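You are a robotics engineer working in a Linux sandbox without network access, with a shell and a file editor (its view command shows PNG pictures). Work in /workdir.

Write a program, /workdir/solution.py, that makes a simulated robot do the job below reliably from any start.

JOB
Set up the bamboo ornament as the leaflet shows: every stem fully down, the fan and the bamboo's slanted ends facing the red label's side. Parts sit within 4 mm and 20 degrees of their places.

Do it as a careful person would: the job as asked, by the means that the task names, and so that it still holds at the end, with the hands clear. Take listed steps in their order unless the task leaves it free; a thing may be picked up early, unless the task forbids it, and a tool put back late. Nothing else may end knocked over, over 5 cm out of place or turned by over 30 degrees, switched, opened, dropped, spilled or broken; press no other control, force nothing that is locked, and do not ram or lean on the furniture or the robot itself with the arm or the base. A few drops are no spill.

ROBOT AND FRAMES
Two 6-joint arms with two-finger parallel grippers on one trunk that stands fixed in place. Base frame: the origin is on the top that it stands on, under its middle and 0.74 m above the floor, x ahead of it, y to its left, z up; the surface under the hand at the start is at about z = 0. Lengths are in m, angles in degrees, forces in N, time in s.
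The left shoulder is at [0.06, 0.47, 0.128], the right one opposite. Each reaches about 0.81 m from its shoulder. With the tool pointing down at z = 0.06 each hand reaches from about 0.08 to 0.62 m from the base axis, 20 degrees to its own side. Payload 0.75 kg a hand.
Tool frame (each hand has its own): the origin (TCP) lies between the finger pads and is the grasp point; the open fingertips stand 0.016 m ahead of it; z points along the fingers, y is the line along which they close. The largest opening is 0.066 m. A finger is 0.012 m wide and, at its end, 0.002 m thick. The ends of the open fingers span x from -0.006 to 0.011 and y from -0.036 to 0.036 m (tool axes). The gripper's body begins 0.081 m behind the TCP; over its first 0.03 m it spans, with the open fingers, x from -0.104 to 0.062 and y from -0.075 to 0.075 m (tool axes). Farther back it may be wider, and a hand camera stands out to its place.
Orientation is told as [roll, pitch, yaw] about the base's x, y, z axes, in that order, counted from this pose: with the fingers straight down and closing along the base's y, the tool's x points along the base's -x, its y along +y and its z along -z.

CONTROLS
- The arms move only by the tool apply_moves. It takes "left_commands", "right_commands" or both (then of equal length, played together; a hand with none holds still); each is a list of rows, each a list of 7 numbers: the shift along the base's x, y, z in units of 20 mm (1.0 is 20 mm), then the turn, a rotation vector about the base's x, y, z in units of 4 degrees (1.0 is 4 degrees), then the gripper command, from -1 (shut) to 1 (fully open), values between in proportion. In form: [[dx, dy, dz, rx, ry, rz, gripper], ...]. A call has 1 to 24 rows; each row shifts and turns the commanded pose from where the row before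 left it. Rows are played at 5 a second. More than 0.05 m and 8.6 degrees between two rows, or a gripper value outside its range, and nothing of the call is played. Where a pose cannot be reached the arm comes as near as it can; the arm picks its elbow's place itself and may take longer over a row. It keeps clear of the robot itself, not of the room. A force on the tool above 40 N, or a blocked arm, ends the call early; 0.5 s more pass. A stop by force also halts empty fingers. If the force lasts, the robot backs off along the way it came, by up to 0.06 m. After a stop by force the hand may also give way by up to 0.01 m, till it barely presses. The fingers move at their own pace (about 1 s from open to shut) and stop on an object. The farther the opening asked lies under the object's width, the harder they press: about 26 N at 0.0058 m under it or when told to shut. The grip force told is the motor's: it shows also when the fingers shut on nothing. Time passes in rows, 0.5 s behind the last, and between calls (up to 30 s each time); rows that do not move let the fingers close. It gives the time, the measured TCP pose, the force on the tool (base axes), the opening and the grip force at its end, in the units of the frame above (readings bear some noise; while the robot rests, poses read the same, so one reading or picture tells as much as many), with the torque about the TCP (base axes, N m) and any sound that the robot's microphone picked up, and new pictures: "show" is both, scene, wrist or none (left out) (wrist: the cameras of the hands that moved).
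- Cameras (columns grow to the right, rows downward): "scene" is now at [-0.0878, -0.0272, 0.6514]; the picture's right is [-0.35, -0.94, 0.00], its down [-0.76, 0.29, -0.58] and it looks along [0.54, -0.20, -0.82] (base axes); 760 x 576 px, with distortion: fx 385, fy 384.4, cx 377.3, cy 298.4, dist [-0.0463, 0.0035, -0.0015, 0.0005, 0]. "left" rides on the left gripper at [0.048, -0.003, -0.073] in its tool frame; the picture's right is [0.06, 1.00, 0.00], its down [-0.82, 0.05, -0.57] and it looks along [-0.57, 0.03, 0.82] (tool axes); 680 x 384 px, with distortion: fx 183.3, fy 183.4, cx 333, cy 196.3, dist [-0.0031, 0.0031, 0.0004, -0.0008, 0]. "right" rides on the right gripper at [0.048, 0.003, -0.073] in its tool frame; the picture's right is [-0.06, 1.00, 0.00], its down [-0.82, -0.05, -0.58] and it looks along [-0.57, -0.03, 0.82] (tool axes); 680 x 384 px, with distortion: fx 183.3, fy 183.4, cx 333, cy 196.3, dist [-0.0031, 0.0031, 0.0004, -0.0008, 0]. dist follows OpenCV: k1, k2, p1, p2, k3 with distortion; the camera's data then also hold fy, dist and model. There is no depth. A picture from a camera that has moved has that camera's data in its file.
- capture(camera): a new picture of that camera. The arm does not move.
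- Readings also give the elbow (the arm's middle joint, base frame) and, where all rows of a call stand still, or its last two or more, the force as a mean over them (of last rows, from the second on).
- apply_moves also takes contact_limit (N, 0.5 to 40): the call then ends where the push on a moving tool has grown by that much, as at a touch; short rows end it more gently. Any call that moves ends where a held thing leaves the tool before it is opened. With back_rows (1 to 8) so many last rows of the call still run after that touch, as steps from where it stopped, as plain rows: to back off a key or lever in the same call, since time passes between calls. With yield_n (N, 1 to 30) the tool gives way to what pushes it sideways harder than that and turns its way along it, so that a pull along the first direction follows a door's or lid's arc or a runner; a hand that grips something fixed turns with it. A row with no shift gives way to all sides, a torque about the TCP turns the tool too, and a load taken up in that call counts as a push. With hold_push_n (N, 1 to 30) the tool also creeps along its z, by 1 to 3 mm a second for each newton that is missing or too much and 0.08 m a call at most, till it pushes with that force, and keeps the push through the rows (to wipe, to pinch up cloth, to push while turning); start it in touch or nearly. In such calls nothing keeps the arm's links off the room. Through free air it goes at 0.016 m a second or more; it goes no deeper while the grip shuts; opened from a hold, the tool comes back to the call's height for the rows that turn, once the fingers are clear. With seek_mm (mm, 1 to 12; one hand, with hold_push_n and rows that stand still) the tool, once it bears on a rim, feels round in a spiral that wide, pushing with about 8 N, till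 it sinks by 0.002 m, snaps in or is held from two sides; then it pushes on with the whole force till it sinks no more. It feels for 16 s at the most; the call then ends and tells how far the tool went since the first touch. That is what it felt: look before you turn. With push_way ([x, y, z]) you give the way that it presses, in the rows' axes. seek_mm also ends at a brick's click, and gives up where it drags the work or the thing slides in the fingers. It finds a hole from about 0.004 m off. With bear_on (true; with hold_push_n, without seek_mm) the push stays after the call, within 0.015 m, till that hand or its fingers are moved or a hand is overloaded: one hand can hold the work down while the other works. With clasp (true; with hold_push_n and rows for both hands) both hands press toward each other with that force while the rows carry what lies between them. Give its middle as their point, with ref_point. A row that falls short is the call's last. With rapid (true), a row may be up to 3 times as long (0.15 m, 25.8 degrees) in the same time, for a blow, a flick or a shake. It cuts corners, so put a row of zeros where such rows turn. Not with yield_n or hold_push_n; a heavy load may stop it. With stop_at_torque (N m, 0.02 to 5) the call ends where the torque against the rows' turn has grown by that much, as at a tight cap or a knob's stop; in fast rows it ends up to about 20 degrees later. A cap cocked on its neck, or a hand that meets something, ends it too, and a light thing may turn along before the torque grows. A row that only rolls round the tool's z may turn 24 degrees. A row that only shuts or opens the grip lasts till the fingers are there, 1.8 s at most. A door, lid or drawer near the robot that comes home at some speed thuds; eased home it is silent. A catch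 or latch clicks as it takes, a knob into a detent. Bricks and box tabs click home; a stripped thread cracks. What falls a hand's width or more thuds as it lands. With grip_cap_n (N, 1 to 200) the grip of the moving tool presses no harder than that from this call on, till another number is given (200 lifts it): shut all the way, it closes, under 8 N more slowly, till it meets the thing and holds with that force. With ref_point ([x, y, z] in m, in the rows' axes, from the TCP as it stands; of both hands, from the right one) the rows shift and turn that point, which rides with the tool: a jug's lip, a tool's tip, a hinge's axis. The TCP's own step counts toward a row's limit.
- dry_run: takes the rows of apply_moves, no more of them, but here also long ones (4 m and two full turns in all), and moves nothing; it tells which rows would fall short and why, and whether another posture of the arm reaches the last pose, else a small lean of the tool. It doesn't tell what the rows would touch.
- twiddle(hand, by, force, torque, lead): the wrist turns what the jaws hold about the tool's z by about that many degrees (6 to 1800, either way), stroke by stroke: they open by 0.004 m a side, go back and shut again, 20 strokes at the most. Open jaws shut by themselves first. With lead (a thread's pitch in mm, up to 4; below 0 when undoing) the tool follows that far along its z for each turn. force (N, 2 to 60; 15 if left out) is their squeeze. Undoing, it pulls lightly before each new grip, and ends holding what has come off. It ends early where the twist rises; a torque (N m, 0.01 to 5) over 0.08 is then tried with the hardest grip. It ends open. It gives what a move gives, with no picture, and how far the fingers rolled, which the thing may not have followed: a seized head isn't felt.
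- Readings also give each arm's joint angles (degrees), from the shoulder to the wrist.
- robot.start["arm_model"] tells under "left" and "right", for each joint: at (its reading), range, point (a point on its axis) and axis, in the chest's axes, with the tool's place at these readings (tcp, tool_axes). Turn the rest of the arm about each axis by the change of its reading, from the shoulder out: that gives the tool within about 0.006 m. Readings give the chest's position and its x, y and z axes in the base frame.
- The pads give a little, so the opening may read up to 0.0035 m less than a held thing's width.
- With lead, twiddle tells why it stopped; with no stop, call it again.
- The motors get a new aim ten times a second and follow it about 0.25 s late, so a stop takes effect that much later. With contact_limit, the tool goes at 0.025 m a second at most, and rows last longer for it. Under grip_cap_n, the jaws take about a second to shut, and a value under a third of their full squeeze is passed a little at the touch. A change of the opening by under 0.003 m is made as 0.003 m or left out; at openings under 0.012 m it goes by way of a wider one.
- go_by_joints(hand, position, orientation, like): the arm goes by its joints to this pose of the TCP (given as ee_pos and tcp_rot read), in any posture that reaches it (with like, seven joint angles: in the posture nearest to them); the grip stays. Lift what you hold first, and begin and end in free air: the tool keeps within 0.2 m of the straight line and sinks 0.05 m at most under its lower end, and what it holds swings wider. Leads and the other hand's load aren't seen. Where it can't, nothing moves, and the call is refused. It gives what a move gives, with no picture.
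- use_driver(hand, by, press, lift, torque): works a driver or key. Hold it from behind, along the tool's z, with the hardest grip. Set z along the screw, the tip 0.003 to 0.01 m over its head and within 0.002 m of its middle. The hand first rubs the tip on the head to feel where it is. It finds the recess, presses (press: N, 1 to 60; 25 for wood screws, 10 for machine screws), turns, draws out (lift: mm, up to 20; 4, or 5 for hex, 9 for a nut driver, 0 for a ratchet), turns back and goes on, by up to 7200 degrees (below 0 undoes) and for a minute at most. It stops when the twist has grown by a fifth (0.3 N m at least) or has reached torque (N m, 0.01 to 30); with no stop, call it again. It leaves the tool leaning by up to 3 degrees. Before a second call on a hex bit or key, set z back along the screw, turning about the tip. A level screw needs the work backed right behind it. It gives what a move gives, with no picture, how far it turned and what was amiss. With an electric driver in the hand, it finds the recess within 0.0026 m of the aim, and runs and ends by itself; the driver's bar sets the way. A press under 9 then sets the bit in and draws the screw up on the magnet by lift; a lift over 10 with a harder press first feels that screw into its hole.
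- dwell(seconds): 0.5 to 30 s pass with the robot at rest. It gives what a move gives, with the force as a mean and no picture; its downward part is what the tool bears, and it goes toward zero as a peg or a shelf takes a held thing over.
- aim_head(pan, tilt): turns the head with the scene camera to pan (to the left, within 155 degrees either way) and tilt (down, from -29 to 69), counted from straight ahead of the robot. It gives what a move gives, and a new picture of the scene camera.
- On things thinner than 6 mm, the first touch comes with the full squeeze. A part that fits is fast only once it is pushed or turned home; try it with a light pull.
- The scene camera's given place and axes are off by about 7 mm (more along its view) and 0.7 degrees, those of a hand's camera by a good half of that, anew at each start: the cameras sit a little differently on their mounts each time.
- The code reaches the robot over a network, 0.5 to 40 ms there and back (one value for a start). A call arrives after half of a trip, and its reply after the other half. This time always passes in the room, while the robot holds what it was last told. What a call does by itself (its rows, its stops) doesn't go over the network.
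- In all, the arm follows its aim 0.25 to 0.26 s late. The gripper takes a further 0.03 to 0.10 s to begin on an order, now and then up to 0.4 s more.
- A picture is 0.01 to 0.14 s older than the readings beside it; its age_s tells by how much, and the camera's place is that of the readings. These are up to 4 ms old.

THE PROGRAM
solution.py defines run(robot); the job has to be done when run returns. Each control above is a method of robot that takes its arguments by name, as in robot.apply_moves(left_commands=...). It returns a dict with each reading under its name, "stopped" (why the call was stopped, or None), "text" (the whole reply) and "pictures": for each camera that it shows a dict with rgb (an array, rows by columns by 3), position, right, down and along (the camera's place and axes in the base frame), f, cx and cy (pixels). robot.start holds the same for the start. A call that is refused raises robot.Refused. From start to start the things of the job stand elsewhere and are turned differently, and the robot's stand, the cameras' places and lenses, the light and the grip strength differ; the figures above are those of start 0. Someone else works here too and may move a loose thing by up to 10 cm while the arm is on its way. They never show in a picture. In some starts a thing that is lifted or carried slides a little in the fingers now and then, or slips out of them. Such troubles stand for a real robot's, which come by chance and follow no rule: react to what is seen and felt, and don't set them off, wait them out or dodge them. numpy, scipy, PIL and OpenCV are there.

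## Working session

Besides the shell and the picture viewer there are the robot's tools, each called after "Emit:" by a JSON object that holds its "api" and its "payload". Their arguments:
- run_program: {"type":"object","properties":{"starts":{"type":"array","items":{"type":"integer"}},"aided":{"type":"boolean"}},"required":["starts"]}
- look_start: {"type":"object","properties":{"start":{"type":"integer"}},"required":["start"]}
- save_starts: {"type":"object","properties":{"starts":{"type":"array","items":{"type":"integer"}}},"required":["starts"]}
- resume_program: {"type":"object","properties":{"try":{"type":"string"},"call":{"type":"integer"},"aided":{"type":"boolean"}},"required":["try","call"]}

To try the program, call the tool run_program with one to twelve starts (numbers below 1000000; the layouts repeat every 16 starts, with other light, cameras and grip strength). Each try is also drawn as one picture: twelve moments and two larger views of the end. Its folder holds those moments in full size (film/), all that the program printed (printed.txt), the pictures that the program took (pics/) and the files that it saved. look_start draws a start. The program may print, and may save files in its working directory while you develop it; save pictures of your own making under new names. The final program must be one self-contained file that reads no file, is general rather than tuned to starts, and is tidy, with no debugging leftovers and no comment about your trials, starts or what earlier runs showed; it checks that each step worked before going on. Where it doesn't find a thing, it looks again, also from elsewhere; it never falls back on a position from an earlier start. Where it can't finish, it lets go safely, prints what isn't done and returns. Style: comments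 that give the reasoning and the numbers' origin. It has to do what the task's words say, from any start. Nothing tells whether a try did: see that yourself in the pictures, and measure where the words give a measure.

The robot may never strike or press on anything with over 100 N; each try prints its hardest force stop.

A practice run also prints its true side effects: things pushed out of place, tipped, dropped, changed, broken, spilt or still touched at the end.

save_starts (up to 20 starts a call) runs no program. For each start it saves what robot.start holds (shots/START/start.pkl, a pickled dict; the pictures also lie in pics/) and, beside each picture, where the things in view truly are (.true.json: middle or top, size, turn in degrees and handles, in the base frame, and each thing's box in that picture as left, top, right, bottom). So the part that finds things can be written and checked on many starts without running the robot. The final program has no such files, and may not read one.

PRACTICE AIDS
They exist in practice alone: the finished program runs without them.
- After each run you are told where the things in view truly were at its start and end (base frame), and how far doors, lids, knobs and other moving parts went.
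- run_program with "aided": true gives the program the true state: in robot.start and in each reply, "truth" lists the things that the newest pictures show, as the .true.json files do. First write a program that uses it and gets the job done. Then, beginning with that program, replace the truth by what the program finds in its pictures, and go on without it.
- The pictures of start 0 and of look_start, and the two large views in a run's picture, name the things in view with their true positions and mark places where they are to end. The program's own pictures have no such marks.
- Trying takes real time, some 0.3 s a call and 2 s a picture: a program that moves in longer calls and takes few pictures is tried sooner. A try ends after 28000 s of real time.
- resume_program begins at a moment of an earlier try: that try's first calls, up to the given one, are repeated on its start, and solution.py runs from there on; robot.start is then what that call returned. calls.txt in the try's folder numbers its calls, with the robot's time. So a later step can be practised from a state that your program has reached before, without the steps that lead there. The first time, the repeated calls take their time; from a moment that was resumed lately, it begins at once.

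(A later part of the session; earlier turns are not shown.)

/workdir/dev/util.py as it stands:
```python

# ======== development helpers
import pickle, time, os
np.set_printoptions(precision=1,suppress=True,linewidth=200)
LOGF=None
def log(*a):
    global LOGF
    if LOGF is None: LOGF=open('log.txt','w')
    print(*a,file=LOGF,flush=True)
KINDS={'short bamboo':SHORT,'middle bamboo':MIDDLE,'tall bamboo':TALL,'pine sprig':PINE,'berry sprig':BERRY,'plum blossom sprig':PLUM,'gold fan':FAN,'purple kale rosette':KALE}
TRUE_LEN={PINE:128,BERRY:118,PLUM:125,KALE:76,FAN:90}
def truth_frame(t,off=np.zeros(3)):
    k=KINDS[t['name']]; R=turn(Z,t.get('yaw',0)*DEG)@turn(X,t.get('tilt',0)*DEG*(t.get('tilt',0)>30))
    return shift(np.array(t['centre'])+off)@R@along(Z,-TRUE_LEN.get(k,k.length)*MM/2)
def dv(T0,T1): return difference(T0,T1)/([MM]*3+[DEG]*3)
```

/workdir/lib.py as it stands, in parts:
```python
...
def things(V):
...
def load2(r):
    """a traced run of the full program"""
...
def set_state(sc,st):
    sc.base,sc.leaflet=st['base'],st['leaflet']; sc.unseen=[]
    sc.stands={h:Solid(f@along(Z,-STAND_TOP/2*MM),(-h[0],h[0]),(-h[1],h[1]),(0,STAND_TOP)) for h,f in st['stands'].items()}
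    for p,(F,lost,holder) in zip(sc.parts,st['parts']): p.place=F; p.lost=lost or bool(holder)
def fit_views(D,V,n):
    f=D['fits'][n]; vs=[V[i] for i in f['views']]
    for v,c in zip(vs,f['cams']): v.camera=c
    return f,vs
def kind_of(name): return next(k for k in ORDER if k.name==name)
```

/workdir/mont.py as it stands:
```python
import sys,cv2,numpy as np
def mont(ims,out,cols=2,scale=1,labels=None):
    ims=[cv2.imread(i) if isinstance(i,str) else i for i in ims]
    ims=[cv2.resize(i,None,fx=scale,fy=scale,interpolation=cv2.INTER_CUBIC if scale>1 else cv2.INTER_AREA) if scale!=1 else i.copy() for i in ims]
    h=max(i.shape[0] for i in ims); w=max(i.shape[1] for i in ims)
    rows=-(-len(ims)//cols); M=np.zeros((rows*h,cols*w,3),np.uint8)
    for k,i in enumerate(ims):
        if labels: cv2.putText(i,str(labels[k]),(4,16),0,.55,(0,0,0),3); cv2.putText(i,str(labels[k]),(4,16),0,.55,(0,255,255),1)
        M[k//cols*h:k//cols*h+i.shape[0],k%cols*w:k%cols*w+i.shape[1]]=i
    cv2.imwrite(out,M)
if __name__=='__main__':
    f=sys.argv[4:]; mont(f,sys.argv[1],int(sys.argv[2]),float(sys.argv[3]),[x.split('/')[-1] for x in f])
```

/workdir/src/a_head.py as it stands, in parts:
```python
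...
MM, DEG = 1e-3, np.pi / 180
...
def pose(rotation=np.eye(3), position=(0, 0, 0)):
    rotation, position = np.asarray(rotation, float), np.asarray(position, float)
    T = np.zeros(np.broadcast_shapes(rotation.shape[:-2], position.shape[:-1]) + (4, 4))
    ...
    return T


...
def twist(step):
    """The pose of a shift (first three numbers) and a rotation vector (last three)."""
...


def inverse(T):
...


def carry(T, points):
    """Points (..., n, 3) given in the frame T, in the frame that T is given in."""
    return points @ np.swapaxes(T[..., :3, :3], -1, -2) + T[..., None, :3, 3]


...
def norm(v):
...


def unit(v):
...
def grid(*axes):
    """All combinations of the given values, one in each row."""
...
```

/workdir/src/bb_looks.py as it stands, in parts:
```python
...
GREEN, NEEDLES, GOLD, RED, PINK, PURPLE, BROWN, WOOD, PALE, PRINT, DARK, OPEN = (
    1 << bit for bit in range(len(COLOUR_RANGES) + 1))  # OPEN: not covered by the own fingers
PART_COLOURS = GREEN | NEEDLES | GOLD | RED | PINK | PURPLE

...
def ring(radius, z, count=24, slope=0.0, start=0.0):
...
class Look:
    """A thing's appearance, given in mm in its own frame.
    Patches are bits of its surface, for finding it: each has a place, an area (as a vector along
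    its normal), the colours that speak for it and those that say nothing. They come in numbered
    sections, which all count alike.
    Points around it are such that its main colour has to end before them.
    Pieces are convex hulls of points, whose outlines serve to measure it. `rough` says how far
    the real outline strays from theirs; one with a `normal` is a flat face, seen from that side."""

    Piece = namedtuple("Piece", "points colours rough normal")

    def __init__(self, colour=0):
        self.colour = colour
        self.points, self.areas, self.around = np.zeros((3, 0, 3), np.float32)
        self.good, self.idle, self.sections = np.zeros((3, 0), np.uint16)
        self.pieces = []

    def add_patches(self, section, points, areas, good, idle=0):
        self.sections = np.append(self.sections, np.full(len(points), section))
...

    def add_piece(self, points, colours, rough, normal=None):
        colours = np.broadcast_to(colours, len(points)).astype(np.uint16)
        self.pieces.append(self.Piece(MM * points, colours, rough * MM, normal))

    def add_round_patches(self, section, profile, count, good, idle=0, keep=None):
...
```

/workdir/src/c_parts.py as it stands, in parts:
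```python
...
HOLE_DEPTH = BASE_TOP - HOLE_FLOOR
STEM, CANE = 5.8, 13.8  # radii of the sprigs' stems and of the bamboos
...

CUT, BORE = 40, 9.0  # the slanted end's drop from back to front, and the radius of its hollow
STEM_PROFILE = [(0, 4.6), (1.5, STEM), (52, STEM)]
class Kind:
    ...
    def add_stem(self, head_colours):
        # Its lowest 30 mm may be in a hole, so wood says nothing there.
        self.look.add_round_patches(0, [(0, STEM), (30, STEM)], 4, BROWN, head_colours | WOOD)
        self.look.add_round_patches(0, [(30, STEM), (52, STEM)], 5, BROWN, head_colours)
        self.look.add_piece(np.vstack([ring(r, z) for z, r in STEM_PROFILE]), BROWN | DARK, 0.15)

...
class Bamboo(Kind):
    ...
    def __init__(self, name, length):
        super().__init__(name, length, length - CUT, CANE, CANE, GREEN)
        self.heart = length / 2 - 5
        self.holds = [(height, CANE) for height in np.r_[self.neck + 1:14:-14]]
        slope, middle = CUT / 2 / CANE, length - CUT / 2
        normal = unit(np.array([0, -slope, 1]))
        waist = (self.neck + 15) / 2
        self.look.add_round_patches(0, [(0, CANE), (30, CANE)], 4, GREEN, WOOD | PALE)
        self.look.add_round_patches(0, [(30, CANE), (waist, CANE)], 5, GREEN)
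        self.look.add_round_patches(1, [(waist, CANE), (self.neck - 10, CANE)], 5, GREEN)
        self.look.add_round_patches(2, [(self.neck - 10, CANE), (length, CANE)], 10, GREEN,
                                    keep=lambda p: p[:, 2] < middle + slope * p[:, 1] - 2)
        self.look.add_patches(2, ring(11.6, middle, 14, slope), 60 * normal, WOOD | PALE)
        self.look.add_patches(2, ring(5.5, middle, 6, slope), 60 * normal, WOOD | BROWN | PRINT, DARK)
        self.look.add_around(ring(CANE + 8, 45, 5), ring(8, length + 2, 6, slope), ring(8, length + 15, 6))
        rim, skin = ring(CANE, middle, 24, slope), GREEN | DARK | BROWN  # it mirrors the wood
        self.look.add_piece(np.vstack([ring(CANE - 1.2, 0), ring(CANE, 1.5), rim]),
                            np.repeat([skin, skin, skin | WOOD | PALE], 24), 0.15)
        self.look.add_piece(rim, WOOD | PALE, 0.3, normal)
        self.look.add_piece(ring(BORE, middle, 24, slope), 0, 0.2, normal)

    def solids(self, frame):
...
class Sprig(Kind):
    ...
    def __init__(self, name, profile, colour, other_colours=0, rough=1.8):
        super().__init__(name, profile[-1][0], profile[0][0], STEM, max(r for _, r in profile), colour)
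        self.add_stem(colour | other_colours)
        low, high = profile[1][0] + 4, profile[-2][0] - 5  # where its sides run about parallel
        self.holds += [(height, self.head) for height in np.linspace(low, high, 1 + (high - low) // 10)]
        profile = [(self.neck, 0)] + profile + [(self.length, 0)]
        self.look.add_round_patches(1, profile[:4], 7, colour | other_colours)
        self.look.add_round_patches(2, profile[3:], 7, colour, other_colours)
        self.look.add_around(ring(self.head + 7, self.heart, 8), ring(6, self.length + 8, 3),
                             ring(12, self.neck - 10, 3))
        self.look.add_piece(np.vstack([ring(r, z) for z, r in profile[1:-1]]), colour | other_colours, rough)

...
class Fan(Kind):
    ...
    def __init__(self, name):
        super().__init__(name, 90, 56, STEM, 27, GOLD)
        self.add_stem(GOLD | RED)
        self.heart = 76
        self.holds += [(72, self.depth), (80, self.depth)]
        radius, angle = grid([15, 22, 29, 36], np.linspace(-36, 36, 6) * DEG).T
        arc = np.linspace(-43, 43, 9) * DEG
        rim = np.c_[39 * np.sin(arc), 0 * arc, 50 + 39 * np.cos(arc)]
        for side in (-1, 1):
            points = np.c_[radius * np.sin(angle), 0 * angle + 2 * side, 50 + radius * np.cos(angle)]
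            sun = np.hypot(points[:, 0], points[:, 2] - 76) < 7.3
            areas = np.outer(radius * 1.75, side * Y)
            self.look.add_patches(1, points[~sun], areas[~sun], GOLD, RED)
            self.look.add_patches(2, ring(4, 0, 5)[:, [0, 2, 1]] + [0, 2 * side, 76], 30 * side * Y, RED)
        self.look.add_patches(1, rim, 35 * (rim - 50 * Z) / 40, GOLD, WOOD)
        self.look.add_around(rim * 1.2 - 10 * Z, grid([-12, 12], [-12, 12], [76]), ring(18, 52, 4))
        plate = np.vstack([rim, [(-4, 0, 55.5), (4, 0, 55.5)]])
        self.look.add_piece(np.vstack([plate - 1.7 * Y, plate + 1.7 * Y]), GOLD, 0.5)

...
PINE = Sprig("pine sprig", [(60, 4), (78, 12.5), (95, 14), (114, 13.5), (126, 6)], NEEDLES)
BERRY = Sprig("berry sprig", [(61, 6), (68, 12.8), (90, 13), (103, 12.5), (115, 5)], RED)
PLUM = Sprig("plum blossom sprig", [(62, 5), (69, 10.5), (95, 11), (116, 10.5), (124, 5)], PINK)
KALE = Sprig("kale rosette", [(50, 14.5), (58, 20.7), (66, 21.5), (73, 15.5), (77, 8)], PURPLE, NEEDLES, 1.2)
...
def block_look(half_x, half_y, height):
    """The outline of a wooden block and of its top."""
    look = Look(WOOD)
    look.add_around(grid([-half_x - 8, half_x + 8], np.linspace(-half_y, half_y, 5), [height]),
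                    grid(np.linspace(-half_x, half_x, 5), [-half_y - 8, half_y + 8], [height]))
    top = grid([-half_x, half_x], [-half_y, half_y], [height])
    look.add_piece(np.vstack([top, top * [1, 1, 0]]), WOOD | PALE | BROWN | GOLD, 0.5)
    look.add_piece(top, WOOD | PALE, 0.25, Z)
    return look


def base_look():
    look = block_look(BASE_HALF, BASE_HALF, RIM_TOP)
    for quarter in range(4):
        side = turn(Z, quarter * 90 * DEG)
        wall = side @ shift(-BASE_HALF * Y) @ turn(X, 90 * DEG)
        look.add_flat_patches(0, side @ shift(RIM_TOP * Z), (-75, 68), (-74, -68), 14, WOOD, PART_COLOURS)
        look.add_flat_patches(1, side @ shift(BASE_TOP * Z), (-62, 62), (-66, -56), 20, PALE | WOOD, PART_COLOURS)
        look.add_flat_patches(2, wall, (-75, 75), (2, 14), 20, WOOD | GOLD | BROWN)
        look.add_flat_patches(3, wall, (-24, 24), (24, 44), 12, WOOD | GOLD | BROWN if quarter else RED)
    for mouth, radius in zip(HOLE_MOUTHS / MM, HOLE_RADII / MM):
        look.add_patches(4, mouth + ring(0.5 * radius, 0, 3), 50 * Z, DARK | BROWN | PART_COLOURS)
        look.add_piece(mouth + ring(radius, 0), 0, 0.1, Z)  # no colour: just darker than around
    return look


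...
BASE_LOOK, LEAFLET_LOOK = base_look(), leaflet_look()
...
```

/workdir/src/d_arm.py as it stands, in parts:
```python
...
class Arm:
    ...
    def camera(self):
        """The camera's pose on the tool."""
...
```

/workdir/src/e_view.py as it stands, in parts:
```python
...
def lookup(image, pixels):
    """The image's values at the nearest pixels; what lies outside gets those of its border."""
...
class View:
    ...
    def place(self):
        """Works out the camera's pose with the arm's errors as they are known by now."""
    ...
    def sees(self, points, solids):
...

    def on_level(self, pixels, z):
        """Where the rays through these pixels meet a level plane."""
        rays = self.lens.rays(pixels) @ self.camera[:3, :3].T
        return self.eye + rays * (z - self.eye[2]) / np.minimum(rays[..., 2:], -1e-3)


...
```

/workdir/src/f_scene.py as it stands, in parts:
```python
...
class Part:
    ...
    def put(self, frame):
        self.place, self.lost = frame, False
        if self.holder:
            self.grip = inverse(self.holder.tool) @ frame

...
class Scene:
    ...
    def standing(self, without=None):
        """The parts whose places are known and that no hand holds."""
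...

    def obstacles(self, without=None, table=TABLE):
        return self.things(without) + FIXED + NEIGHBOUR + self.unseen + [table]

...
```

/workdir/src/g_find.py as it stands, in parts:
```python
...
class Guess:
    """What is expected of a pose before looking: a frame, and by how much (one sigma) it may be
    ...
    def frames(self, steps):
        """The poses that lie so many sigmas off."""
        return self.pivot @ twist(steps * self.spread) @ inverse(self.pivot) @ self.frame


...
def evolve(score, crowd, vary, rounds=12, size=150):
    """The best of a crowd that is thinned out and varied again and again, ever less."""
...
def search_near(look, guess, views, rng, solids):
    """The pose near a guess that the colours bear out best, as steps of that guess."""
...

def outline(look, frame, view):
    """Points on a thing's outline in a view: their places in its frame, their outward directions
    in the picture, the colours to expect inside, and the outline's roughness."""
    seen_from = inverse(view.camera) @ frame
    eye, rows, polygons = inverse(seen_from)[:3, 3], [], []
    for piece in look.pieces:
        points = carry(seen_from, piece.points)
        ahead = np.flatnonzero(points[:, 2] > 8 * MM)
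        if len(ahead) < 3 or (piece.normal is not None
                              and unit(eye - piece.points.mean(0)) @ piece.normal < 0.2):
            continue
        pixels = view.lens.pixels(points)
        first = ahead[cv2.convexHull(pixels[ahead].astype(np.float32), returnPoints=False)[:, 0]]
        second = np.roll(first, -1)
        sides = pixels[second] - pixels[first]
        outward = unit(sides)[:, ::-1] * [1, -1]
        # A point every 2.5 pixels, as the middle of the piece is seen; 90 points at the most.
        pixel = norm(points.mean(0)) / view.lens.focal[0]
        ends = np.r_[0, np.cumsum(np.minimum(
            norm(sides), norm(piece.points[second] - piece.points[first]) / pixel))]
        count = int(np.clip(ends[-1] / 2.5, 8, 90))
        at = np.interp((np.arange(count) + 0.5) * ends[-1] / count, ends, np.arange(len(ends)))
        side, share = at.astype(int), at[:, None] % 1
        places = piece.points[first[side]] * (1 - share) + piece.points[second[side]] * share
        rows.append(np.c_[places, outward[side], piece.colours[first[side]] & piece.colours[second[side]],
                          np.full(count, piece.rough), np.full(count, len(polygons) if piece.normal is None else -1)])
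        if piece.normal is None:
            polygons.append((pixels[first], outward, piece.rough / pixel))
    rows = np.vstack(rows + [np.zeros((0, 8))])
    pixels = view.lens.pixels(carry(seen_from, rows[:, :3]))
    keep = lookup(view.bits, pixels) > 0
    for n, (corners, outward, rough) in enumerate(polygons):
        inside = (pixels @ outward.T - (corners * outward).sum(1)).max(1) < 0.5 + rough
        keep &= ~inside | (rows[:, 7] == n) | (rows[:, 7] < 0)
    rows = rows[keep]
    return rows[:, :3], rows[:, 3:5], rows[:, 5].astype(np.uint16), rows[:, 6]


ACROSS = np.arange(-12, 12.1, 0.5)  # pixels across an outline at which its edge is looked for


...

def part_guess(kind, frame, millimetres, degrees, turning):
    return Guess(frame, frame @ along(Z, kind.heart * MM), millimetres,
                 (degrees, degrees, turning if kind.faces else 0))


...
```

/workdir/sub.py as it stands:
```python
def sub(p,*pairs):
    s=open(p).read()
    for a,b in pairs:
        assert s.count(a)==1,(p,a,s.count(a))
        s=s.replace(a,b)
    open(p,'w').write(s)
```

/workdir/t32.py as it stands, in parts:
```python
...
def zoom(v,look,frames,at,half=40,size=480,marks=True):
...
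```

```bash
cd /workdir && rm -rf src_old3 && cp -r src src_old3 && cat > e1.py <<'EOF'
from sub import sub
sub('src/a_head.py',
('''def carry(T, points):''','''def trued(T):
    """Rid of the rounding errors that would grow as poses are built on one another."""
    rotation = T[..., :3, :3]
    return pose(1.5 * rotation - 0.5 * rotation @ np.swapaxes(rotation, -1, -2) @ rotation, T[..., :3, 3])


def carry(T, points):'''))
sub('src/bb_looks.py',
('''    Pieces are convex hulls of points, whose outlines serve to measure it. `rough` says how far
    the real outline strays from theirs; one with a `normal` is a flat face, seen from that side."""

    Piece = namedtuple("Piece", "points colours rough normal")
''','''    Pieces give the outlines that serve to measure it: convex hulls of points or, if they have
    `normals`, closed lines on its surface, with their inside to the left. That inside is known
    by its colours or by a tint against the outside. The real line strays from theirs by `rough`."""

    Piece = namedtuple("Piece", "points rough colours tint normals")
'''),
('''    def add_piece(self, points, colours, rough, normal=None):
        colours = np.broadcast_to(colours, len(points)).astype(np.uint16)
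        self.pieces.append(self.Piece(MM * points, colours, rough * MM, normal))
''','''    def add_piece(self, points, rough, colours=0, tint=(0, 0, 0), normals=None):
        colours = np.broadcast_to(colours, len(points)).astype(np.uint16)
        self.pieces.append(self.Piece(MM * points, rough * MM, colours, tint, normals))
'''),
('''PART_COLOURS = GREEN''','''DARKER, YELLOWER = unit(np.array([(-1, -1, -1), (1.5, 0.7, -1.5)]))  # tints, as directions in RGB
PART_COLOURS = GREEN'''))
sub('src/c_parts.py',
('''for z, r in STEM_PROFILE]), BROWN | DARK, 0.15)''','''for z, r in STEM_PROFILE]), 0.15, BROWN | DARK)'''),
('''        rim, skin = ring(CANE, middle, 24, slope), GREEN | DARK | BROWN  # it mirrors the wood
        self.look.add_piece(np.vstack([ring(CANE - 1.2, 0), ring(CANE, 1.5), rim]),
                            np.repeat([skin, skin, skin | WOOD | PALE], 24), 0.15)
        self.look.add_piece(rim, WOOD | PALE, 0.3, normal)
        self.look.add_piece(ring(BORE, middle, 24, slope), 0, 0.2, normal)
''','''        rim = ring(CANE, middle, 24, slope)
        self.look.add_piece(np.vstack([ring(CANE - 1.2, 0), ring(CANE, 1.5), rim]), 0.3,
                            np.repeat([GREEN, GREEN, GREEN | WOOD | PALE], 24))
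        self.look.add_piece(rim, 0.3, WOOD | PALE, normals=normal)
        self.look.add_piece(ring(BORE, middle, 24, slope), 0.2, tint=DARKER, normals=normal)
        for node in np.r_[length - 54:HOLE_DEPTH:-55]:  # light bands, 4 mm wide
            for z, sense in (node - 2, 1), (node + 2, -1):
                self.look.add_piece(ring(CANE + NODE, z)[::sense], 0.3, tint=YELLOWER, normals=ring(1, 0)[::sense])
'''),
('''CUT, BORE = 40, 9.0''','''NODE = 0.3
CUT, BORE = 40, 9.0'''),
('''profile[1:-1]]), colour | other_colours, rough)''','''profile[1:-1]]), rough, colour | other_colours)'''),
('''plate + 1.7 * Y]), GOLD, 0.5)''','''plate + 1.7 * Y]), 0.5, GOLD)'''),
('''    top = grid([-half_x, half_x], [-half_y, half_y], [height])
    look.add_piece(np.vstack([top, top * [1, 1, 0]]), WOOD | PALE | BROWN | GOLD, 0.5)
    look.add_piece(top, WOOD | PALE, 0.25, Z)
''','''    top = grid([-half_x, half_x], [-half_y, half_y], [height])[[0, 2, 3, 1]]
    look.add_piece(np.vstack([top, top * [1, 1, 0]]), 0.5, WOOD | PALE | BROWN | GOLD)
    look.add_piece(top, 0.25, WOOD | PALE, normals=Z)
'''),
('''ring(radius, 0), 0, 0.1, Z)  # no colour: just darker than around''','''ring(radius, 0), 0.1, tint=DARKER, normals=Z)'''))
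s=open('src/g_find.py').read()
a=s.index('def outline(look'); b=s.index('def part_guess(')
new='''def outline(look, frame, view):
    """Points on a thing's outlines in a view, with a row for each: its place in the thing's
    frame, the outward direction in the picture, and its piece's roughness, colours and tint."""
    seen_from = inverse(view.camera) @ frame
    eye, rows, polygons = inverse(seen_from)[:3, 3], [np.zeros((0, 11))], []
    for piece in look.pieces:
        points = carry(seen_from, piece.points)
        pixels, shown = view.lens.pixels(points), points[:, 2] > 8 * MM
        if piece.normals is not None:
            shown &= (unit(eye - piece.points) * piece.normals).sum(1) > 0.12
            second = np.flatnonzero(shown & np.roll(shown, -1))
            first = (second + 1) % len(points)
        else:
            first = np.flatnonzero(shown)
            if len(first) > 2:
                first = first[cv2.convexHull(pixels[first].astype(np.float32), returnPoints=False)[:, 0]]
            second = np.roll(first, -1)
        if len(first) < 3:
            continue
        sides = pixels[second] - pixels[first]
        outward = unit(sides)[:, ::-1] * [1, -1]
        # A point every 2.5 pixels, as the middle of the piece is seen; 90 points at the most.
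        pixel = norm(points.mean(0)) / view.lens.focal[0]
        ends = np.r_[0, np.cumsum(np.minimum(
            norm(sides), norm(piece.points[second] - piece.points[first]) / pixel))]
        count = int(np.clip(ends[-1] / 2.5, 4, 90))
        at = np.interp((np.arange(count) + 0.5) * ends[-1] / count, ends, np.arange(len(ends)))
        side, share = at.astype(int), at[:, None] % 1
        hull = len(polygons) if piece.normals is None else -1
        rows.append(np.c_[piece.points[first[side]] * (1 - share) + piece.points[second[side]] * share,
                          outward[side], piece.colours[first[side]] & piece.colours[second[side]],
                          np.tile([piece.rough, *piece.tint, hull], (count, 1))])
        if hull >= 0:
            polygons.append((pixels[first], outward, piece.rough / pixel))
    rows = np.vstack(rows)
    pixels = view.lens.pixels(carry(seen_from, rows[:, :3]))
    keep = lookup(view.bits, pixels) > 0
    for n, (corners, outward, rough) in enumerate(polygons):
        inside = (pixels @ outward.T - (corners * outward).sum(1)).max(1) < 0.5 + rough
        keep &= ~inside | (rows[:, 10] == n) | (rows[:, 10] < 0)
    rows = rows[keep]
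    return rows[:, :3], rows[:, 3:5], rows[:, 6], rows[:, 5].astype(np.uint16), rows[:, 7:10]


ACROSS = np.arange(-15, 15.1, 0.5)  # pixels across an outline at which its edge is looked for


def edge_profiles(view, line, outward, colours, tint):
    """Along the line through each point of an outline: how sharply the picture changes, and how
    much that looks like the edge of this thing. Its colours help but are not a must, since a
    glossy skin mirrors its surroundings where it is seen at a slant."""
    sideways = (0.7 * outward[:, None, ::-1] * [1, -1]).astype(np.float32)
    rgb = sum(cv2.remap(view.rgb, line + n * sideways, None, cv2.INTER_LINEAR).astype(np.float32)
              for n in (-1, 0, 1)) / 3
    bits = lookup(view.bits, line)
    step = np.roll(rgb, 2, 1) - np.roll(rgb, -2, 1)
    change = np.where(colours[:, None], norm(step), np.maximum((step * tint[:, None]).sum(2), 0))
    own = bits & colours[:, None] > 0
    inside = sum(np.roll(own, n, 1) * 1.0 for n in (2, 3, 5)) / 3
    outside = sum(np.roll(own, -n, 1) * 1.0 for n in (3, 4, 6)) / 3
    contrast = change / (40 + np.minimum(np.roll(rgb, 3, 1), np.roll(rgb, -3, 1)).mean(2))
    likeness = np.tanh(1.5 * contrast) * np.where(colours[:, None], (FLOOR + (1.1 - FLOOR) * inside) * (1 - 0.75 * outside), GAIN)
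    likeness *= ((change >= np.roll(change, 1, 1)) & (change > np.roll(change, -1, 1))
                 & (np.roll(bits, 2, 1) > 0) & (np.roll(bits, -2, 1) > 0) & (np.abs(ACROSS) < 12.5))
    return change, likeness


FLOOR, GAIN = 0.3, 1.0
Fit = namedtuple("Fit", "frame steps doubt support count merit")
# Support, the share of an outline that met an edge: 0.6 to 1 for a true fit, under 0.45 for a false one.
FOUND, SURE = 0.5, 0.6


class Fitter:
    """Fits a thing's outline to the edges in some views, near a guess. Solids may hide it.
    Edges that `known` things (look, frame) account for count for little: the rim of a hole is
    easily taken for the foot that hangs before it. Each view as a whole may be off by `wobble`."""

    Edges = namedtuple("Edges", "slopes magnify noise change likeness novel")

    def __init__(self, look, guess, views, solids, known=(), wobble=0.5 * MM):
        self.look, self.guess, self.views, self.solids, self.wobble = look, guess, views, solids, wobble
        self.explained = [view.edges_of(known) for view in views]

    def edges(self, steps):
        """A row for each outline point that shows at a pose. Its slopes tell how far it moves
        outward, in pixels, with each of the steps and with each view's wobble."""
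        frames = self.guess.frames(steps + np.vstack([np.zeros(6), 0.01 * np.eye(6)]))
        blocks = []
        for n, view in enumerate(self.views):
            traits = outline(self.look, frames[0], view)
            free = view.sees(carry(frames[0], traits[0]), self.solids) if len(traits[0]) else []
            if not np.any(free):
                continue
            points, outward, rough, colours, tint = (trait[free] for trait in traits)
            places = carry(frames, points)
            pixels = view.pixels(places)
            magnify = norm(view.pixels(places[0] + MM * unit(np.cross(
                places[0] - view.eye, outward[:, ::-1] * [1, -1] @ view.camera[:3, :2].T))) - pixels[0]) / MM
            slopes = np.zeros((len(points), 6 + 2 * len(self.views)))
            slopes[:, :6] = ((pixels[1:] - pixels[0]) * outward).sum(2).T / 0.01
            slopes[:, 6 + 2 * n:8 + 2 * n] = outward * self.wobble * magnify[:, None]
            line = (pixels[0][:, None] + outward[:, None] * ACROSS[:, None]).astype(np.float32)
            change, likeness = edge_profiles(view, line, outward, colours, tint)
            blocks.append((slopes, magnify, np.hypot(0.35, rough * magnify), change, likeness,
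                           likeness * (1 - 0.85 * lookup(self.explained[n], line))))
        return self.Edges(*map(np.concatenate, zip(*blocks))) if blocks else None

    @staticmethod
    def rewards(edges, width):
        """What each point gains by lying at each place on its line, if it may be off by `width`."""
        near = np.zeros(edges.novel.shape)
        for n in range(-9, 10):
            near = np.maximum(near, np.roll(edges.novel, n, 1) * np.exp(-0.5 * (n / 2 / width[:, None]) ** 2))
        return np.log1p(near / 0.25)

    def leap(self, steps, rng):
        """The best pose within the lines' reach, as far as the outline moves in proportion."""
        edges = self.edges(steps)
        if edges is None:
            return steps
        table = self.rewards(edges, np.hypot(edges.noise + 0.4, self.wobble * edges.magnify))
        slopes, starts = edges.slopes[:, :6], np.arange(len(table)) * len(ACROSS)

        def score(crowd):
            at = np.clip(2 * ((crowd - steps) @ slopes.T - ACROSS[0]) + 0.5, 0, len(ACROSS) - 1).astype(np.intp)
            return table.ravel()[starts + at].sum(1) / 3 - 0.5 * (crowd ** 2).sum(1)

        def vary(crowd, scale):
            # By about as many pixels in every direction, unless the guess is narrower than that.
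            spread = np.linalg.inv(np.eye(6) + slopes.T @ slopes / len(slopes) / (2.5 * scale) ** 2)
            return crowd + rng.normal(0, 1, crowd.shape) * rng.random((len(crowd), 1)) @ np.linalg.cholesky(spread).T

        return evolve(score, vary(np.tile(steps, (1500, 1)), 3), vary, size=300)

    def refine(self, steps=np.zeros(6), slack=1.2 * MM):
        """The fit nearest to a pose, which may be off by `slack`."""
        state = np.r_[steps, np.zeros(2 * len(self.views))]
        for reach in np.geomspace(slack, 0.3 * MM, 3):
            edges = self.edges(state[:6])
            if edges is None:
                return Fit(self.guess.frames(state[:6]), state[:6], np.eye(6), 0, 0, 0)
            rows, expected = np.arange(len(edges.noise)), edges.slopes[:, 6:] @ state[6:]
            width = np.hypot(edges.noise + 0.4, reach * edges.magnify)
            peak = (edges.novel * np.exp(-0.5 * ((ACROSS - expected[:, None]) / width[:, None]) ** 2)).argmax(1)
            before, top, after = (edges.change[rows, np.clip(peak + n, 0, len(ACROSS) - 1)] for n in (-1, 0, 1))
            found = ACROSS[peak] + 0.25 * np.clip((after - before) / (2 * top - before - after + 1e-6), -1, 1)
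            slopes, offsets = edges.slopes / edges.noise[:, None], (found - expected) / edges.noise
            move, novel = np.zeros(len(state)), edges.novel[rows, peak]
            for tolerance in (width / edges.noise, (width / edges.noise + 1.5) / 2, 1.5):
                left = offsets - slopes @ move
                # Neighbouring points err alike, so each counts for a third only.
                weight = np.minimum(1, 2 * novel) / (1 + (left / tolerance) ** 2) ** 1.5 / 3
                normal = slopes.T * weight @ slopes + np.eye(len(state))
                move = np.linalg.solve(normal, slopes.T @ (weight * offsets) - state)
            state = state + move
        met = (np.abs(left) < 2.5) & (edges.likeness[rows, peak] > MET)
        reward = np.log1p(novel * np.exp(-0.5 * (left / 1.5) ** 2) / 0.25).mean()
        return Fit(self.guess.frames(state[:6]), state[:6], np.linalg.inv(normal)[:6, :6], met.mean(), len(met),
                   reward - 0.006 * state @ state)

    def locate(self, rng, by_colour=False):
        """The best fit anywhere near the guess. A loose guess is first narrowed down by colour."""
        starts = [np.zeros(6)]
        if by_colour:
            starts.append(search_near(self.look, self.guess, self.views, rng, self.solids))
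        best = max((self.refine(self.leap(steps, rng)) for steps in starts), key=lambda fit: fit.merit)
        for _ in range(2):
            best = max(best, self.refine(self.leap(best.steps, rng)), key=lambda fit: fit.merit)
        return best


MET = 0.14
'''
open('src/g_find.py','w').write(s[:a]+new+'\n\n'+s[b:])
sub('src/g_find.py',
('return self.pivot @ twist(steps * self.spread) @ inverse(self.pivot) @ self.frame','return trued(self.pivot @ twist(steps * self.spread) @ inverse(self.pivot) @ self.frame)'))
sub('src/e_view.py',
('''    def on_level(self''','''    def edges_of(self, things):
        """A picture that is 1 along the smooth outlines of these things (look, frame)."""
        image = np.zeros(self.bits.shape, np.uint8)
        for look, frame in things:
            for piece in look.pieces:
                points = carry(inverse(self.camera) @ frame, piece.points)
                if piece.rough < MM and points[:, 2].min() > 20 * MM:
                    hull = cv2.convexHull((8 * self.lens.pixels(points)).round().astype(np.int32))
                    cv2.polylines(image, [hull], True, 1, 2, shift=3)
        return image

    def on_level(self'''))
sub('src/f_scene.py',
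('''    def obstacles(self''','''    def looks(self, without=None):
        return [(BASE_LOOK, self.base)] + [(part.kind.look, part.frame) for part in self.standing(without)]

    def obstacles(self'''),
('''        self.place, self.lost = frame, False
''','''        self.place, self.lost = trued(frame), False
'''),
('self.grip = inverse(self.holder.tool) @ frame','self.grip = inverse(self.holder.tool) @ self.place'))
EOF
python e1.py
cat > t38.py <<'EOF'
# refit every traced sight with the new fitter
from lib import *
from t32 import zoom
TL={PINE:128,BERRY:118,PLUM:125,KALE:76}
def truth_err(k,F,v,sc):
    T=v.truth; b=[t for t in T if t['name']=='ornament base']
    c=[t for t in T if KINDS.get(t['name']) is k]
    if b: sc.off=sc.base[:3,3]-np.array(b[0]['centre'])*[1,1,0]
    if not c: return np.full(3,np.nan),np.nan
    mine=carry(F,np.array([[0,0,TL.get(k,k.length)*MM/2]]))[0]; t=min(c,key=lambda t:norm(t['centre']+sc.off-mine))
    return (t['centre']+sc.off-mine)/MM, t.get('tilt',0)-np.arccos(min(1,F[2,2]))/DEG
def guess_of(f):
    g=Guess(f['guess'],f['pivot'],0,0); g.spread=f['spread']; return g
def cases(r,upto,tags,names=None):
    D,sc,arms,V=load2(r)
    for n,f in enumerate(D['fits'][:upto]):
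        if f['tag'] not in tags or f['name']=='block' or (names and names not in f['name']): continue
        f,vs=fit_views(D,V,n); k=kind_of(f['name']); set_state(sc,max(vs,key=lambda v:v.n).state)
        me=min((p for p in sc.parts if p.kind is k),key=lambda p:norm(p.place[:3,3]-f['guess'][:3,3]) if p.place is not None else 9)
        if abs(np.linalg.det(f['guess'][:3,:3])-1)>1e-3: continue
        yield n,f,vs,k,sc,me
if __name__=='__main__':
  ims=[];lab=[]; show=set(map(int,sys.argv[4:]))
  for n,f,vs,k,sc,me in cases(sys.argv[1],int(sys.argv[2]),('insert','pick'),sys.argv[3]):
    if show and n not in show: continue
    t=time.time(); fit=Fitter(k.look,guess_of(f),vs,sc.things(me),sc.looks(me)).locate(sc.rng); t=time.time()-t
    e0,t0=truth_err(k,f['frame'],vs[-1],sc); e1,t1=truth_err(k,fit.frame,vs[-1],sc)
    print(n,f['name'][:6],f['tag'][:4],'old %.2f'%f['support'],e0,'%.1f'%t0,'new %.2f/%d m%.2f'%(fit.support,fit.count,fit.merit),e1,'%.1f'%t1,'foot moved',(fit.frame[:3,3]-f['frame'][:3,3])/MM,'%.2fs'%t)
    if show:
      for v in vs[:2]: ims.append(zoom(v,k.look,[(k.look,fit.frame)],carry(fit.frame,np.array([[0,0,.03]]))[0],45)); lab.append(f'fit{n} v{v.n}')
  if ims: mont(ims,'v/a.png',4,1,lab)
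EOF
python t38.py 012_start15 104 bamboo
```

```text
50 short  pick old 0.64 [-0.7 -1.1 -0.7] -0.2 new 0.63/208 m0.71 [-0.7 -1.  -0.8] -0.5 foot moved [ 0.1 -0.5  0.2] 0.13s
51 short  inse old 0.71 [ 0.  -0.4 -2.1] 0.6 new 0.77/279 m0.80 [-0.4 -0.2 -1.6] 1.0 foot moved [ 0.7 -0.8 -0.5] 0.18s
52 short  inse old 0.70 [ 0.7 -0.5 -1.5] 0.4 new 0.76/311 m0.76 [ 0.4 -0.5 -1.2] 0.5 foot moved [ 0.3  0.1 -0.3] 0.23s
53 short  inse old 0.72 [ 0.7 -0.7 -2.5] -0.3 new 0.73/255 m0.74 [ 0.7 -0.8 -1.9] -0.3 foot moved [-0.1  0.1 -0.6] 0.19s
54 short  inse old 0.66 [ 0.   0.4 -0.6] -0.6 new 0.72/342 m0.75 [-0.   0.5 -0.6] -0.7 foot moved [-0.  -0.1  0. ] 0.32s
55 short  pick old 0.77 [ 1.3  0.3 -1.4] -0.9 new 0.71/201 m0.66 [ 1.2  0.4 -1.3] -1.1 foot moved [ 0.3 -0.3 -0.1] 0.10s
56 short  inse old 0.66 [ 0.6 -1.1 -1.7] -0.7 new 0.72/276 m0.78 [ 0.4 -1.1 -1.5] -0.4 foot moved [-0.   0.3 -0.1] 0.19s
57 short  inse old 0.65 [ 0.3 -1.4 -1.8] 1.1 new 0.69/306 m0.69 [ 0.3 -1.3 -1.6] 1.1 foot moved [-0.  -0.1 -0.2] 0.22s
58 short  inse old 0.74 [-0.4  0.2 -2. ] -0.1 new 0.77/286 m0.75 [-0.4 -0.1 -2.1] 0.6 foot moved [-0.6  0.8  0.2] 0.28s
59 short  inse old 0.87 [-0.1 -0.6 -0.8] -0.5 new 0.89/315 m0.84 [-0.2 -0.6 -0.8] -0.5 foot moved [-0.1 -0.   0.1] 0.33s
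60 middle pick old 0.50 [0.2 0.2 0.1] -0.5 new 0.44/198 m0.62 [ 0.8 -0.1 -0.5] -0.3 foot moved [-0.9  0.6  0.5] 0.17s
89 middle pick old 0.59 [-0.   0.5  0.2] -0.5 new 0.56/209 m0.64 [ 0.3  0.4 -0. ] -0.4 foot moved [-0.8  0.4  0.2] 0.17s
90 middle inse old 0.72 [ 0.3 -0.3 -0.9] -0.4 new 0.79/359 m0.73 [ 0.  -0.6 -1. ] -0.8 foot moved [1.  0.7 0.1] 0.37s
91 middle inse old 0.73 [ 0.2 -1.5 -1.2] -1.1 new 0.80/348 m0.72 [-0.1 -0.3 -0.7] 0.3 foot moved [ 1.  -3.5 -0.5] 0.41s
92 middle inse old 0.69 [-0.8 -3.  -2.3] -1.7 new 0.79/338 m0.71 [-0.4 -0.  -0.7] 0.5 foot moved [-0.1 -6.6 -2. ] 0.29s
93 middle inse old 0.68 [-0.7 -2.5 -1.3] -1.2 new 0.80/354 m0.73 [-0.3 -0.5 -0.4] -0.7 foot moved [-0.3 -4.6 -1. ] 0.38s
94 middle inse old 0.67 [-1.4 -2.9 -1.4] -2.8 new 0.77/337 m0.69 [-0.9 -0.  -0.4] -0.4 foot moved [-0.8 -6.8 -1.3] 0.35s
95 middle inse old 0.67 [-0.2 -2.2 -2. ] -0.4 new 0.77/297 m0.64 [-0.8 -0.  -0.6] 0.2 foot moved [ 0.6 -3.1 -1.4] 0.35s
96 middle inse old 0.70 [-0.1 -4.6 -1.1] -3.1 new 0.79/298 m0.67 [-0.2 -0.3 -1.1] -0.5 foot moved [ 0.3 -9.2 -0.2] 0.29s
97 middle inse old 0.63 [ 0.5 -4.8 -1.9] 1.5 new 0.77/291 m0.62 [-0.1 -0.9 -1.4] -0.9 foot moved [ 1.1 -8.4 -0.4] 0.29s
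98 middle inse old 0.67 [ 0.6 -3.5 -0.9] 1.8 new 0.77/319 m0.69 [-0.3  0.  -0.5] -0.5 foot moved [ 2.  -7.4 -0.3] 0.33s
99 middle inse old 0.62 [ 0.2 -2.6 -2.8] -0.3 new 0.74/298 m0.69 [-0.2 -1.  -0.9] -0.2 foot moved [ 0.1 -1.6 -1.9] 0.29s
100 middle inse old 0.67 [-0.7 -3.9 -4.1] -0.2 new 0.75/298 m0.66 [-1.  -0.6 -0.8] 0.6 foot moved [ 0.1 -4.6 -3.3] 0.33s
101 middle inse old 0.52 [-2.4 -3.2 18.8] -0.9 new 0.31/286 m0.31 [-2.2 -2.6 25.2] -0.5 foot moved [-1.   8.8 -6.5] 0.30s
102 middle inse old 0.49 [-2.5 -5.7 14.8] -0.5 new 0.36/268 m0.36 [-2.5 -2.7 26.7] 0.5 foot moved [ -0.2   2.6 -12. ] 0.36s
```

```bash
cd /workdir && python t38.py 012_start15 104 bamboo 52 57 91 97 >/dev/null; cp v/a.png v/b.png; python t38.py 012_start0 62 bamboo | cut -c1-150
```

```text
40 short  pick old 0.77 [ 0.8 -0.1  0.6] -1.4 new 0.79/187 m1.00 [-0.2 -0.3  0.3] -0.8 foot moved [0.3 0.2 0.2] 0.19s
41 short  inse old 0.77 [-0.1 -1.2 -1.2] 0.1 new 0.88/233 m0.87 [ 0.3 -1.  -0.9] 0.3 foot moved [-0.3 -0.5 -0.3] 0.24s
42 short  inse old 0.71 [ 1.  -0.   0.6] 0.8 new 0.87/293 m0.88 [1.1 0.3 0.4] 0.6 foot moved [-0.6 -0.6  0.2] 0.29s
43 short  inse old 0.77 [ 0.9 -0.1  0.1] 0.8 new 0.85/326 m0.96 [ 1.   0.1 -0.2] 0.7 foot moved [-0.7 -0.4  0.3] 0.31s
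44 short  inse old 0.70 [-0.2  0.2  0.7] -0.3 new 0.77/353 m0.88 [-0.5  0.1  0.5] -0.1 foot moved [0.  0.2 0.2] 0.31s
45 middle pick old 0.77 [-0.  -0.6 -1. ] -1.9 new 0.74/249 m0.80 [-0.9 -0.  -0.2] -1.1 foot moved [ 0.7 -2.6 -0.8] 0.21s
46 middle inse old 0.71 [-0.6 -1.9 -2.6] -1.3 new 0.83/319 m0.81 [-0.5 -1.7 -1. ] 0.1 foot moved [-0.7  1.9 -1.7] 0.31s
47 middle inse old 0.68 [ 0.4 -1.3 -1.4] 0.1 new 0.87/347 m0.90 [ 0.1 -1.  -0.7] -0.0 foot moved [ 0.3  0.1 -0.7] 0.37s
48 middle inse old 0.71 [-0.1  0.2 -0.7] 0.7 new 0.85/336 m0.90 [ 0.7 -0.4 -0.8] 0.3 foot moved [-1.8  0.9  0.2] 0.39s
49 middle inse old 0.74 [-0.1 -0.1  0.4] -0.7 new 0.81/408 m0.79 [-0.5  0.2  0.2] -0.6 foot moved [ 0.4 -0.2  0.2] 0.42s
50 tall b pick old 0.82 [-0.6 -0.4 -0.2] -2.8 new 0.89/252 m0.91 [ 0.8  0.8 -0.3] -1.0 foot moved [-3.7 -3.  -0. ] 0.21s
51 tall b inse old 0.77 [ 0.7 -0.4  0.1] -1.1 new 0.87/317 m1.00 [ 0.7 -0.6 -0.4] -0.7 foot moved [-0.4  0.9  0.4] 0.34s
52 tall b inse old 0.81 [ 1.7 -1.6 -0.2] -0.6 new 0.86/287 m0.97 [ 1.   0.1 -0.2] 0.1 foot moved [ 0.7 -2.9  0. ] 0.33s
53 tall b inse old 0.79 [ 0.4 -1.6  0.3] 0.2 new 0.86/304 m0.95 [ 0.1 -0.9  0.1] 0.3 foot moved [-0.2 -1.2  0.1] 0.35s
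54 tall b inse old 0.77 [ 0.7  0.3 -0.5] -0.2 new 0.86/310 m0.95 [ 0.4 -0.  -0.8] 0.3 foot moved [0.3 1.2 0.3] 0.34s
55 tall b inse old 0.83 [ 0.5  0.8 -0.4] -1.7 new 0.82/243 m0.87 [ 0.7 -1.6 -0.7] -0.1 foot moved [-0.1  5.   0.3] 0.32s
56 tall b inse old 0.73 [-0.7 -0.7 -1.3] 0.6 new 0.78/253 m0.85 [-1.2 -0.1 -0.9] 0.8 foot moved [ 0.5 -1.  -0.5] 0.29s
57 tall b inse old 0.84 [ 1.6 -1.8 -0.7] -0.2 new 0.83/241 m0.95 [ 0.2  0.8 -0.5] 1.1 foot moved [ 2.  -4.6 -0.4] 0.29s
58 tall b inse old 0.77 [ 0.5 -1.1 -0.5] -1.1 new 0.81/245 m0.96 [-0.  -0.4 -0.6] -0.9 foot moved [-0.1 -1.1  0.1] 0.29s
59 tall b inse old 0.89 [ 1.3 -1.4 -0.3] 0.0 new 0.84/215 m1.01 [ 0.9 -0.8 -0.4] -0.0 foot moved [ 0.6 -1.   0.1] 0.31s
60 tall b inse old 0.77 [ 1.1 -1.3 -0.6] -1.0 new 0.81/226 m0.88 [ 1.  -1.1 -0.5] -0.9 foot moved [-0.  -0.1 -0.1] 0.34s
```

View /workdir/v/b.png

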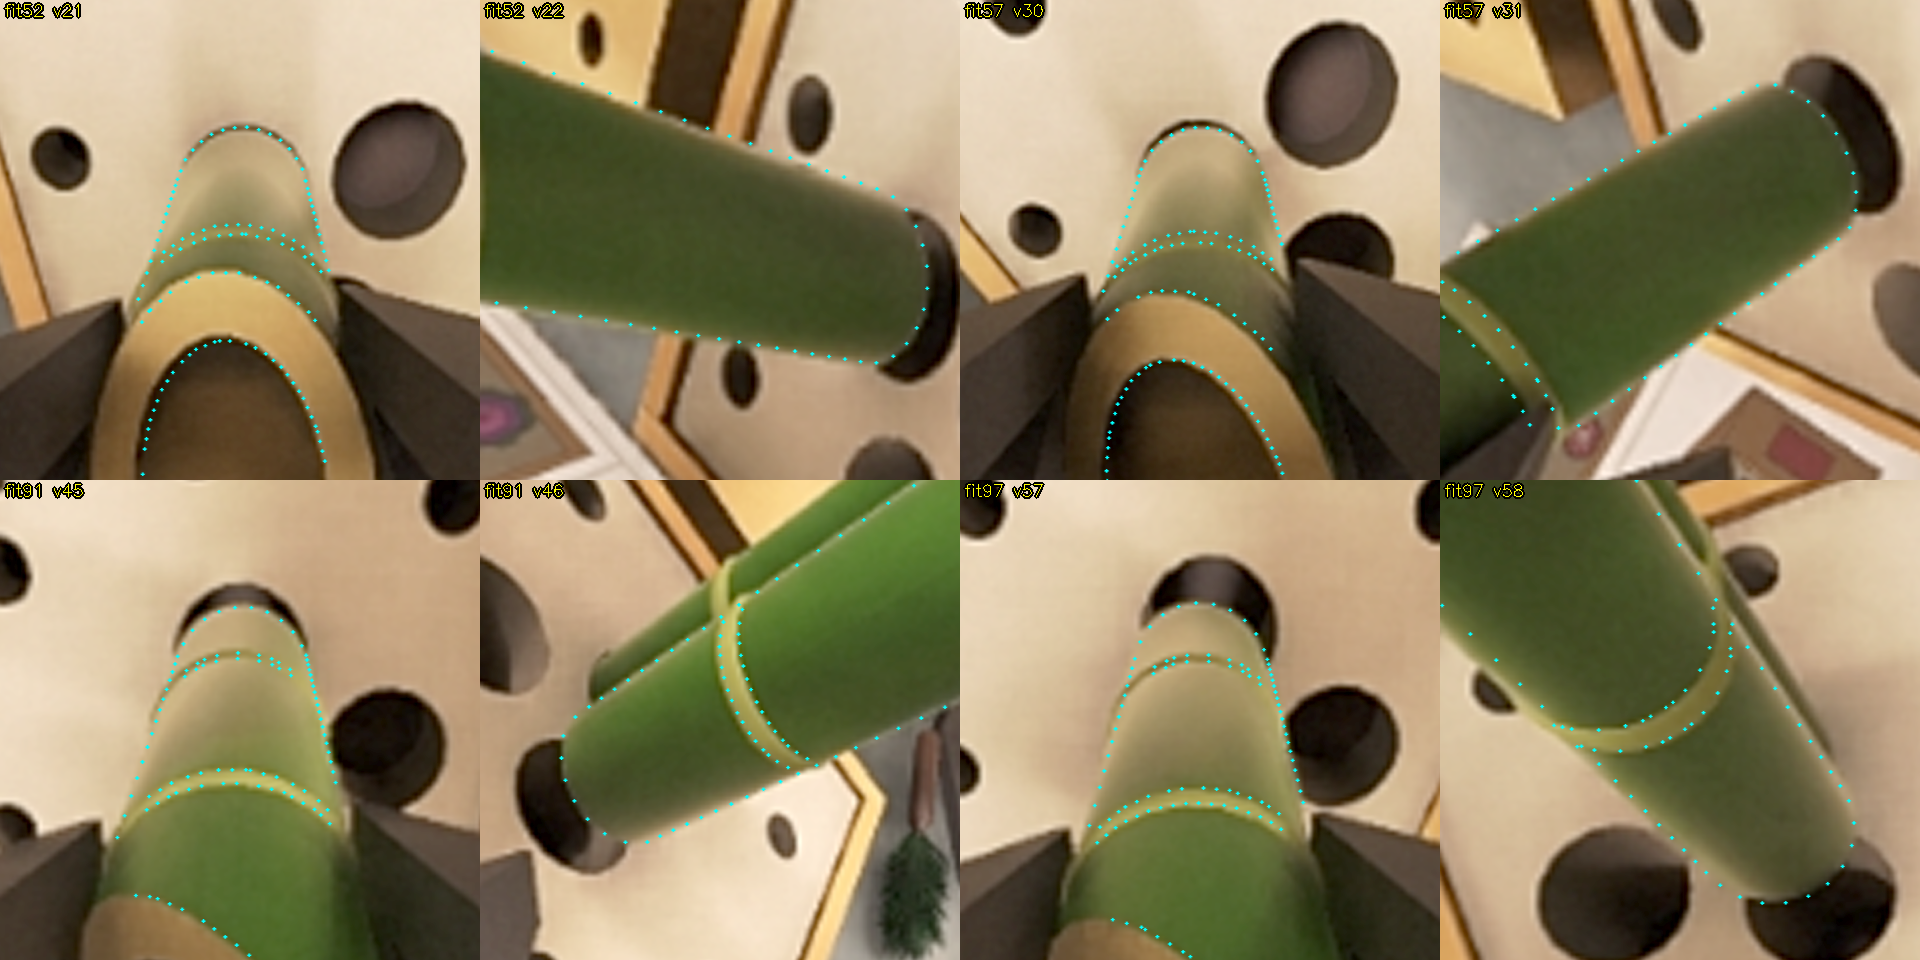

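```bash
cd /workdir && cat > t39.py <<'EOF'
from t38 import *
import lib
def make(length,p):
    L=Look(GREEN); slope,middle=p['cut']/2/13.8,length-p['drop']; normal=unit(np.array([0,-slope,1])); rim=ring(p['rimr'],middle,24,slope)
    L.add_piece(np.vstack([ring(p['cane']-p['ch'],p['z0']),ring(p['cane'],p['z0']+p['chz']),ring(p['cane'],middle,24,slope)]),.3,np.repeat([GREEN,GREEN,GREEN|WOOD|PALE],24))
    L.add_piece(rim,.3,WOOD|PALE,normals=normal); L.add_piece(ring(p['bore'],middle,24,slope),.2,tint=DARKER,normals=normal)
    for node in np.r_[length-p['n0']:30:-p['dn']]:
        for z,sense,r in (node-p['h'],1,p['rlo']),(node+p['h'],-1,p['rhi']):
            L.add_piece(ring(r,z)[::sense],.3,tint=YELLOWER,normals=ring(1,0)[::sense])
    return L
C=[]
for r,u in(('012_start0',62),('012_start15',101)):
    for n,f,vs,k,sc,me in cases(r,u,('insert','pick'),'bamboo'):
        F=Fitter(k.look,guess_of(f),[copy(v) for v in vs],sc.things(me),sc.looks(me)); C.append((F,F.locate(sc.rng).steps,k.length))
def total(p):
    looks={L:make(L,p) for L in(125,155,185)}; t=[]
    for F,st,L in C:
        F.look=looks[L]; f=F.refine(st,.5*MM); t.append(f.merit)
    return np.mean(t)
p=dict(cut=40,drop=20,rimr=13.8,cane=13.8,ch=1.2,chz=1.5,z0=0,bore=9,n0=54,dn=55,h=2,rlo=14.1,rhi=14.1)
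for rnd in range(2):
  for key,d in dict(cut=.8,drop=.5,rimr=.25,cane=.25,bore=.25,n0=.5,dn=.5,h=.3,rlo=.3,rhi=.3,z0=.6,ch=.5).items():
    y=[total({**p,key:p[key]+s*d}) for s in(-1,0,1)]; c=y[0]+y[2]-2*y[1]
    s=np.clip((y[0]-y[2])/2/c,-1.5,1.5) if c<0 else np.sign(y[2]-y[0]); p[key]+=s*d
    print(key,np.round(y,4).tolist(),'%.2f'%p[key],flush=True)
EOF
time python t39.py
```

```text
cut [0.7864, 0.8006, 0.8107] 41.20
drop [0.8043, 0.8115, 0.8068] 20.05
rimr [0.8128, 0.8122, 0.7919] 13.67
cane [0.8221, 0.8142, 0.7977] 13.44
bore [0.7717, 0.8209, 0.837] 9.25
n0 [0.8317, 0.8372, 0.8299] 53.97
dn [0.8353, 0.8377, 0.8355] 55.01
h [0.8227, 0.8375, 0.8317] 2.07
rlo [0.838, 0.8374, 0.8356] 13.80
rhi [0.8408, 0.8381, 0.8314] 13.76
z0 [0.8395, 0.8406, 0.8409] 0.52
ch [0.8416, 0.8416, 0.8418] 1.70
cut [0.84, 0.8418, 0.8344] 40.96
drop [0.8402, 0.8425, 0.8321] 19.89
rimr [0.8242, 0.8422, 0.8441] 13.82
cane [0.8325, 0.8456, 0.847] 13.60
bore [0.8197, 0.8478, 0.8352] 9.29
n0 [0.8372, 0.849, 0.8438] 54.06
dn [0.8455, 0.8474, 0.8466] 55.11
h [0.838, 0.8486, 0.8397] 2.08
rlo [0.849, 0.8495, 0.8436] 13.67
rhi [0.8494, 0.8495, 0.8453] 13.61
z0 [0.8501, 0.8499, 0.8496] -0.38
ch [0.849, 0.8487, 0.8485] 1.20
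real	2m0.946s
user	2m11.154s
sys	0m0.596s
```

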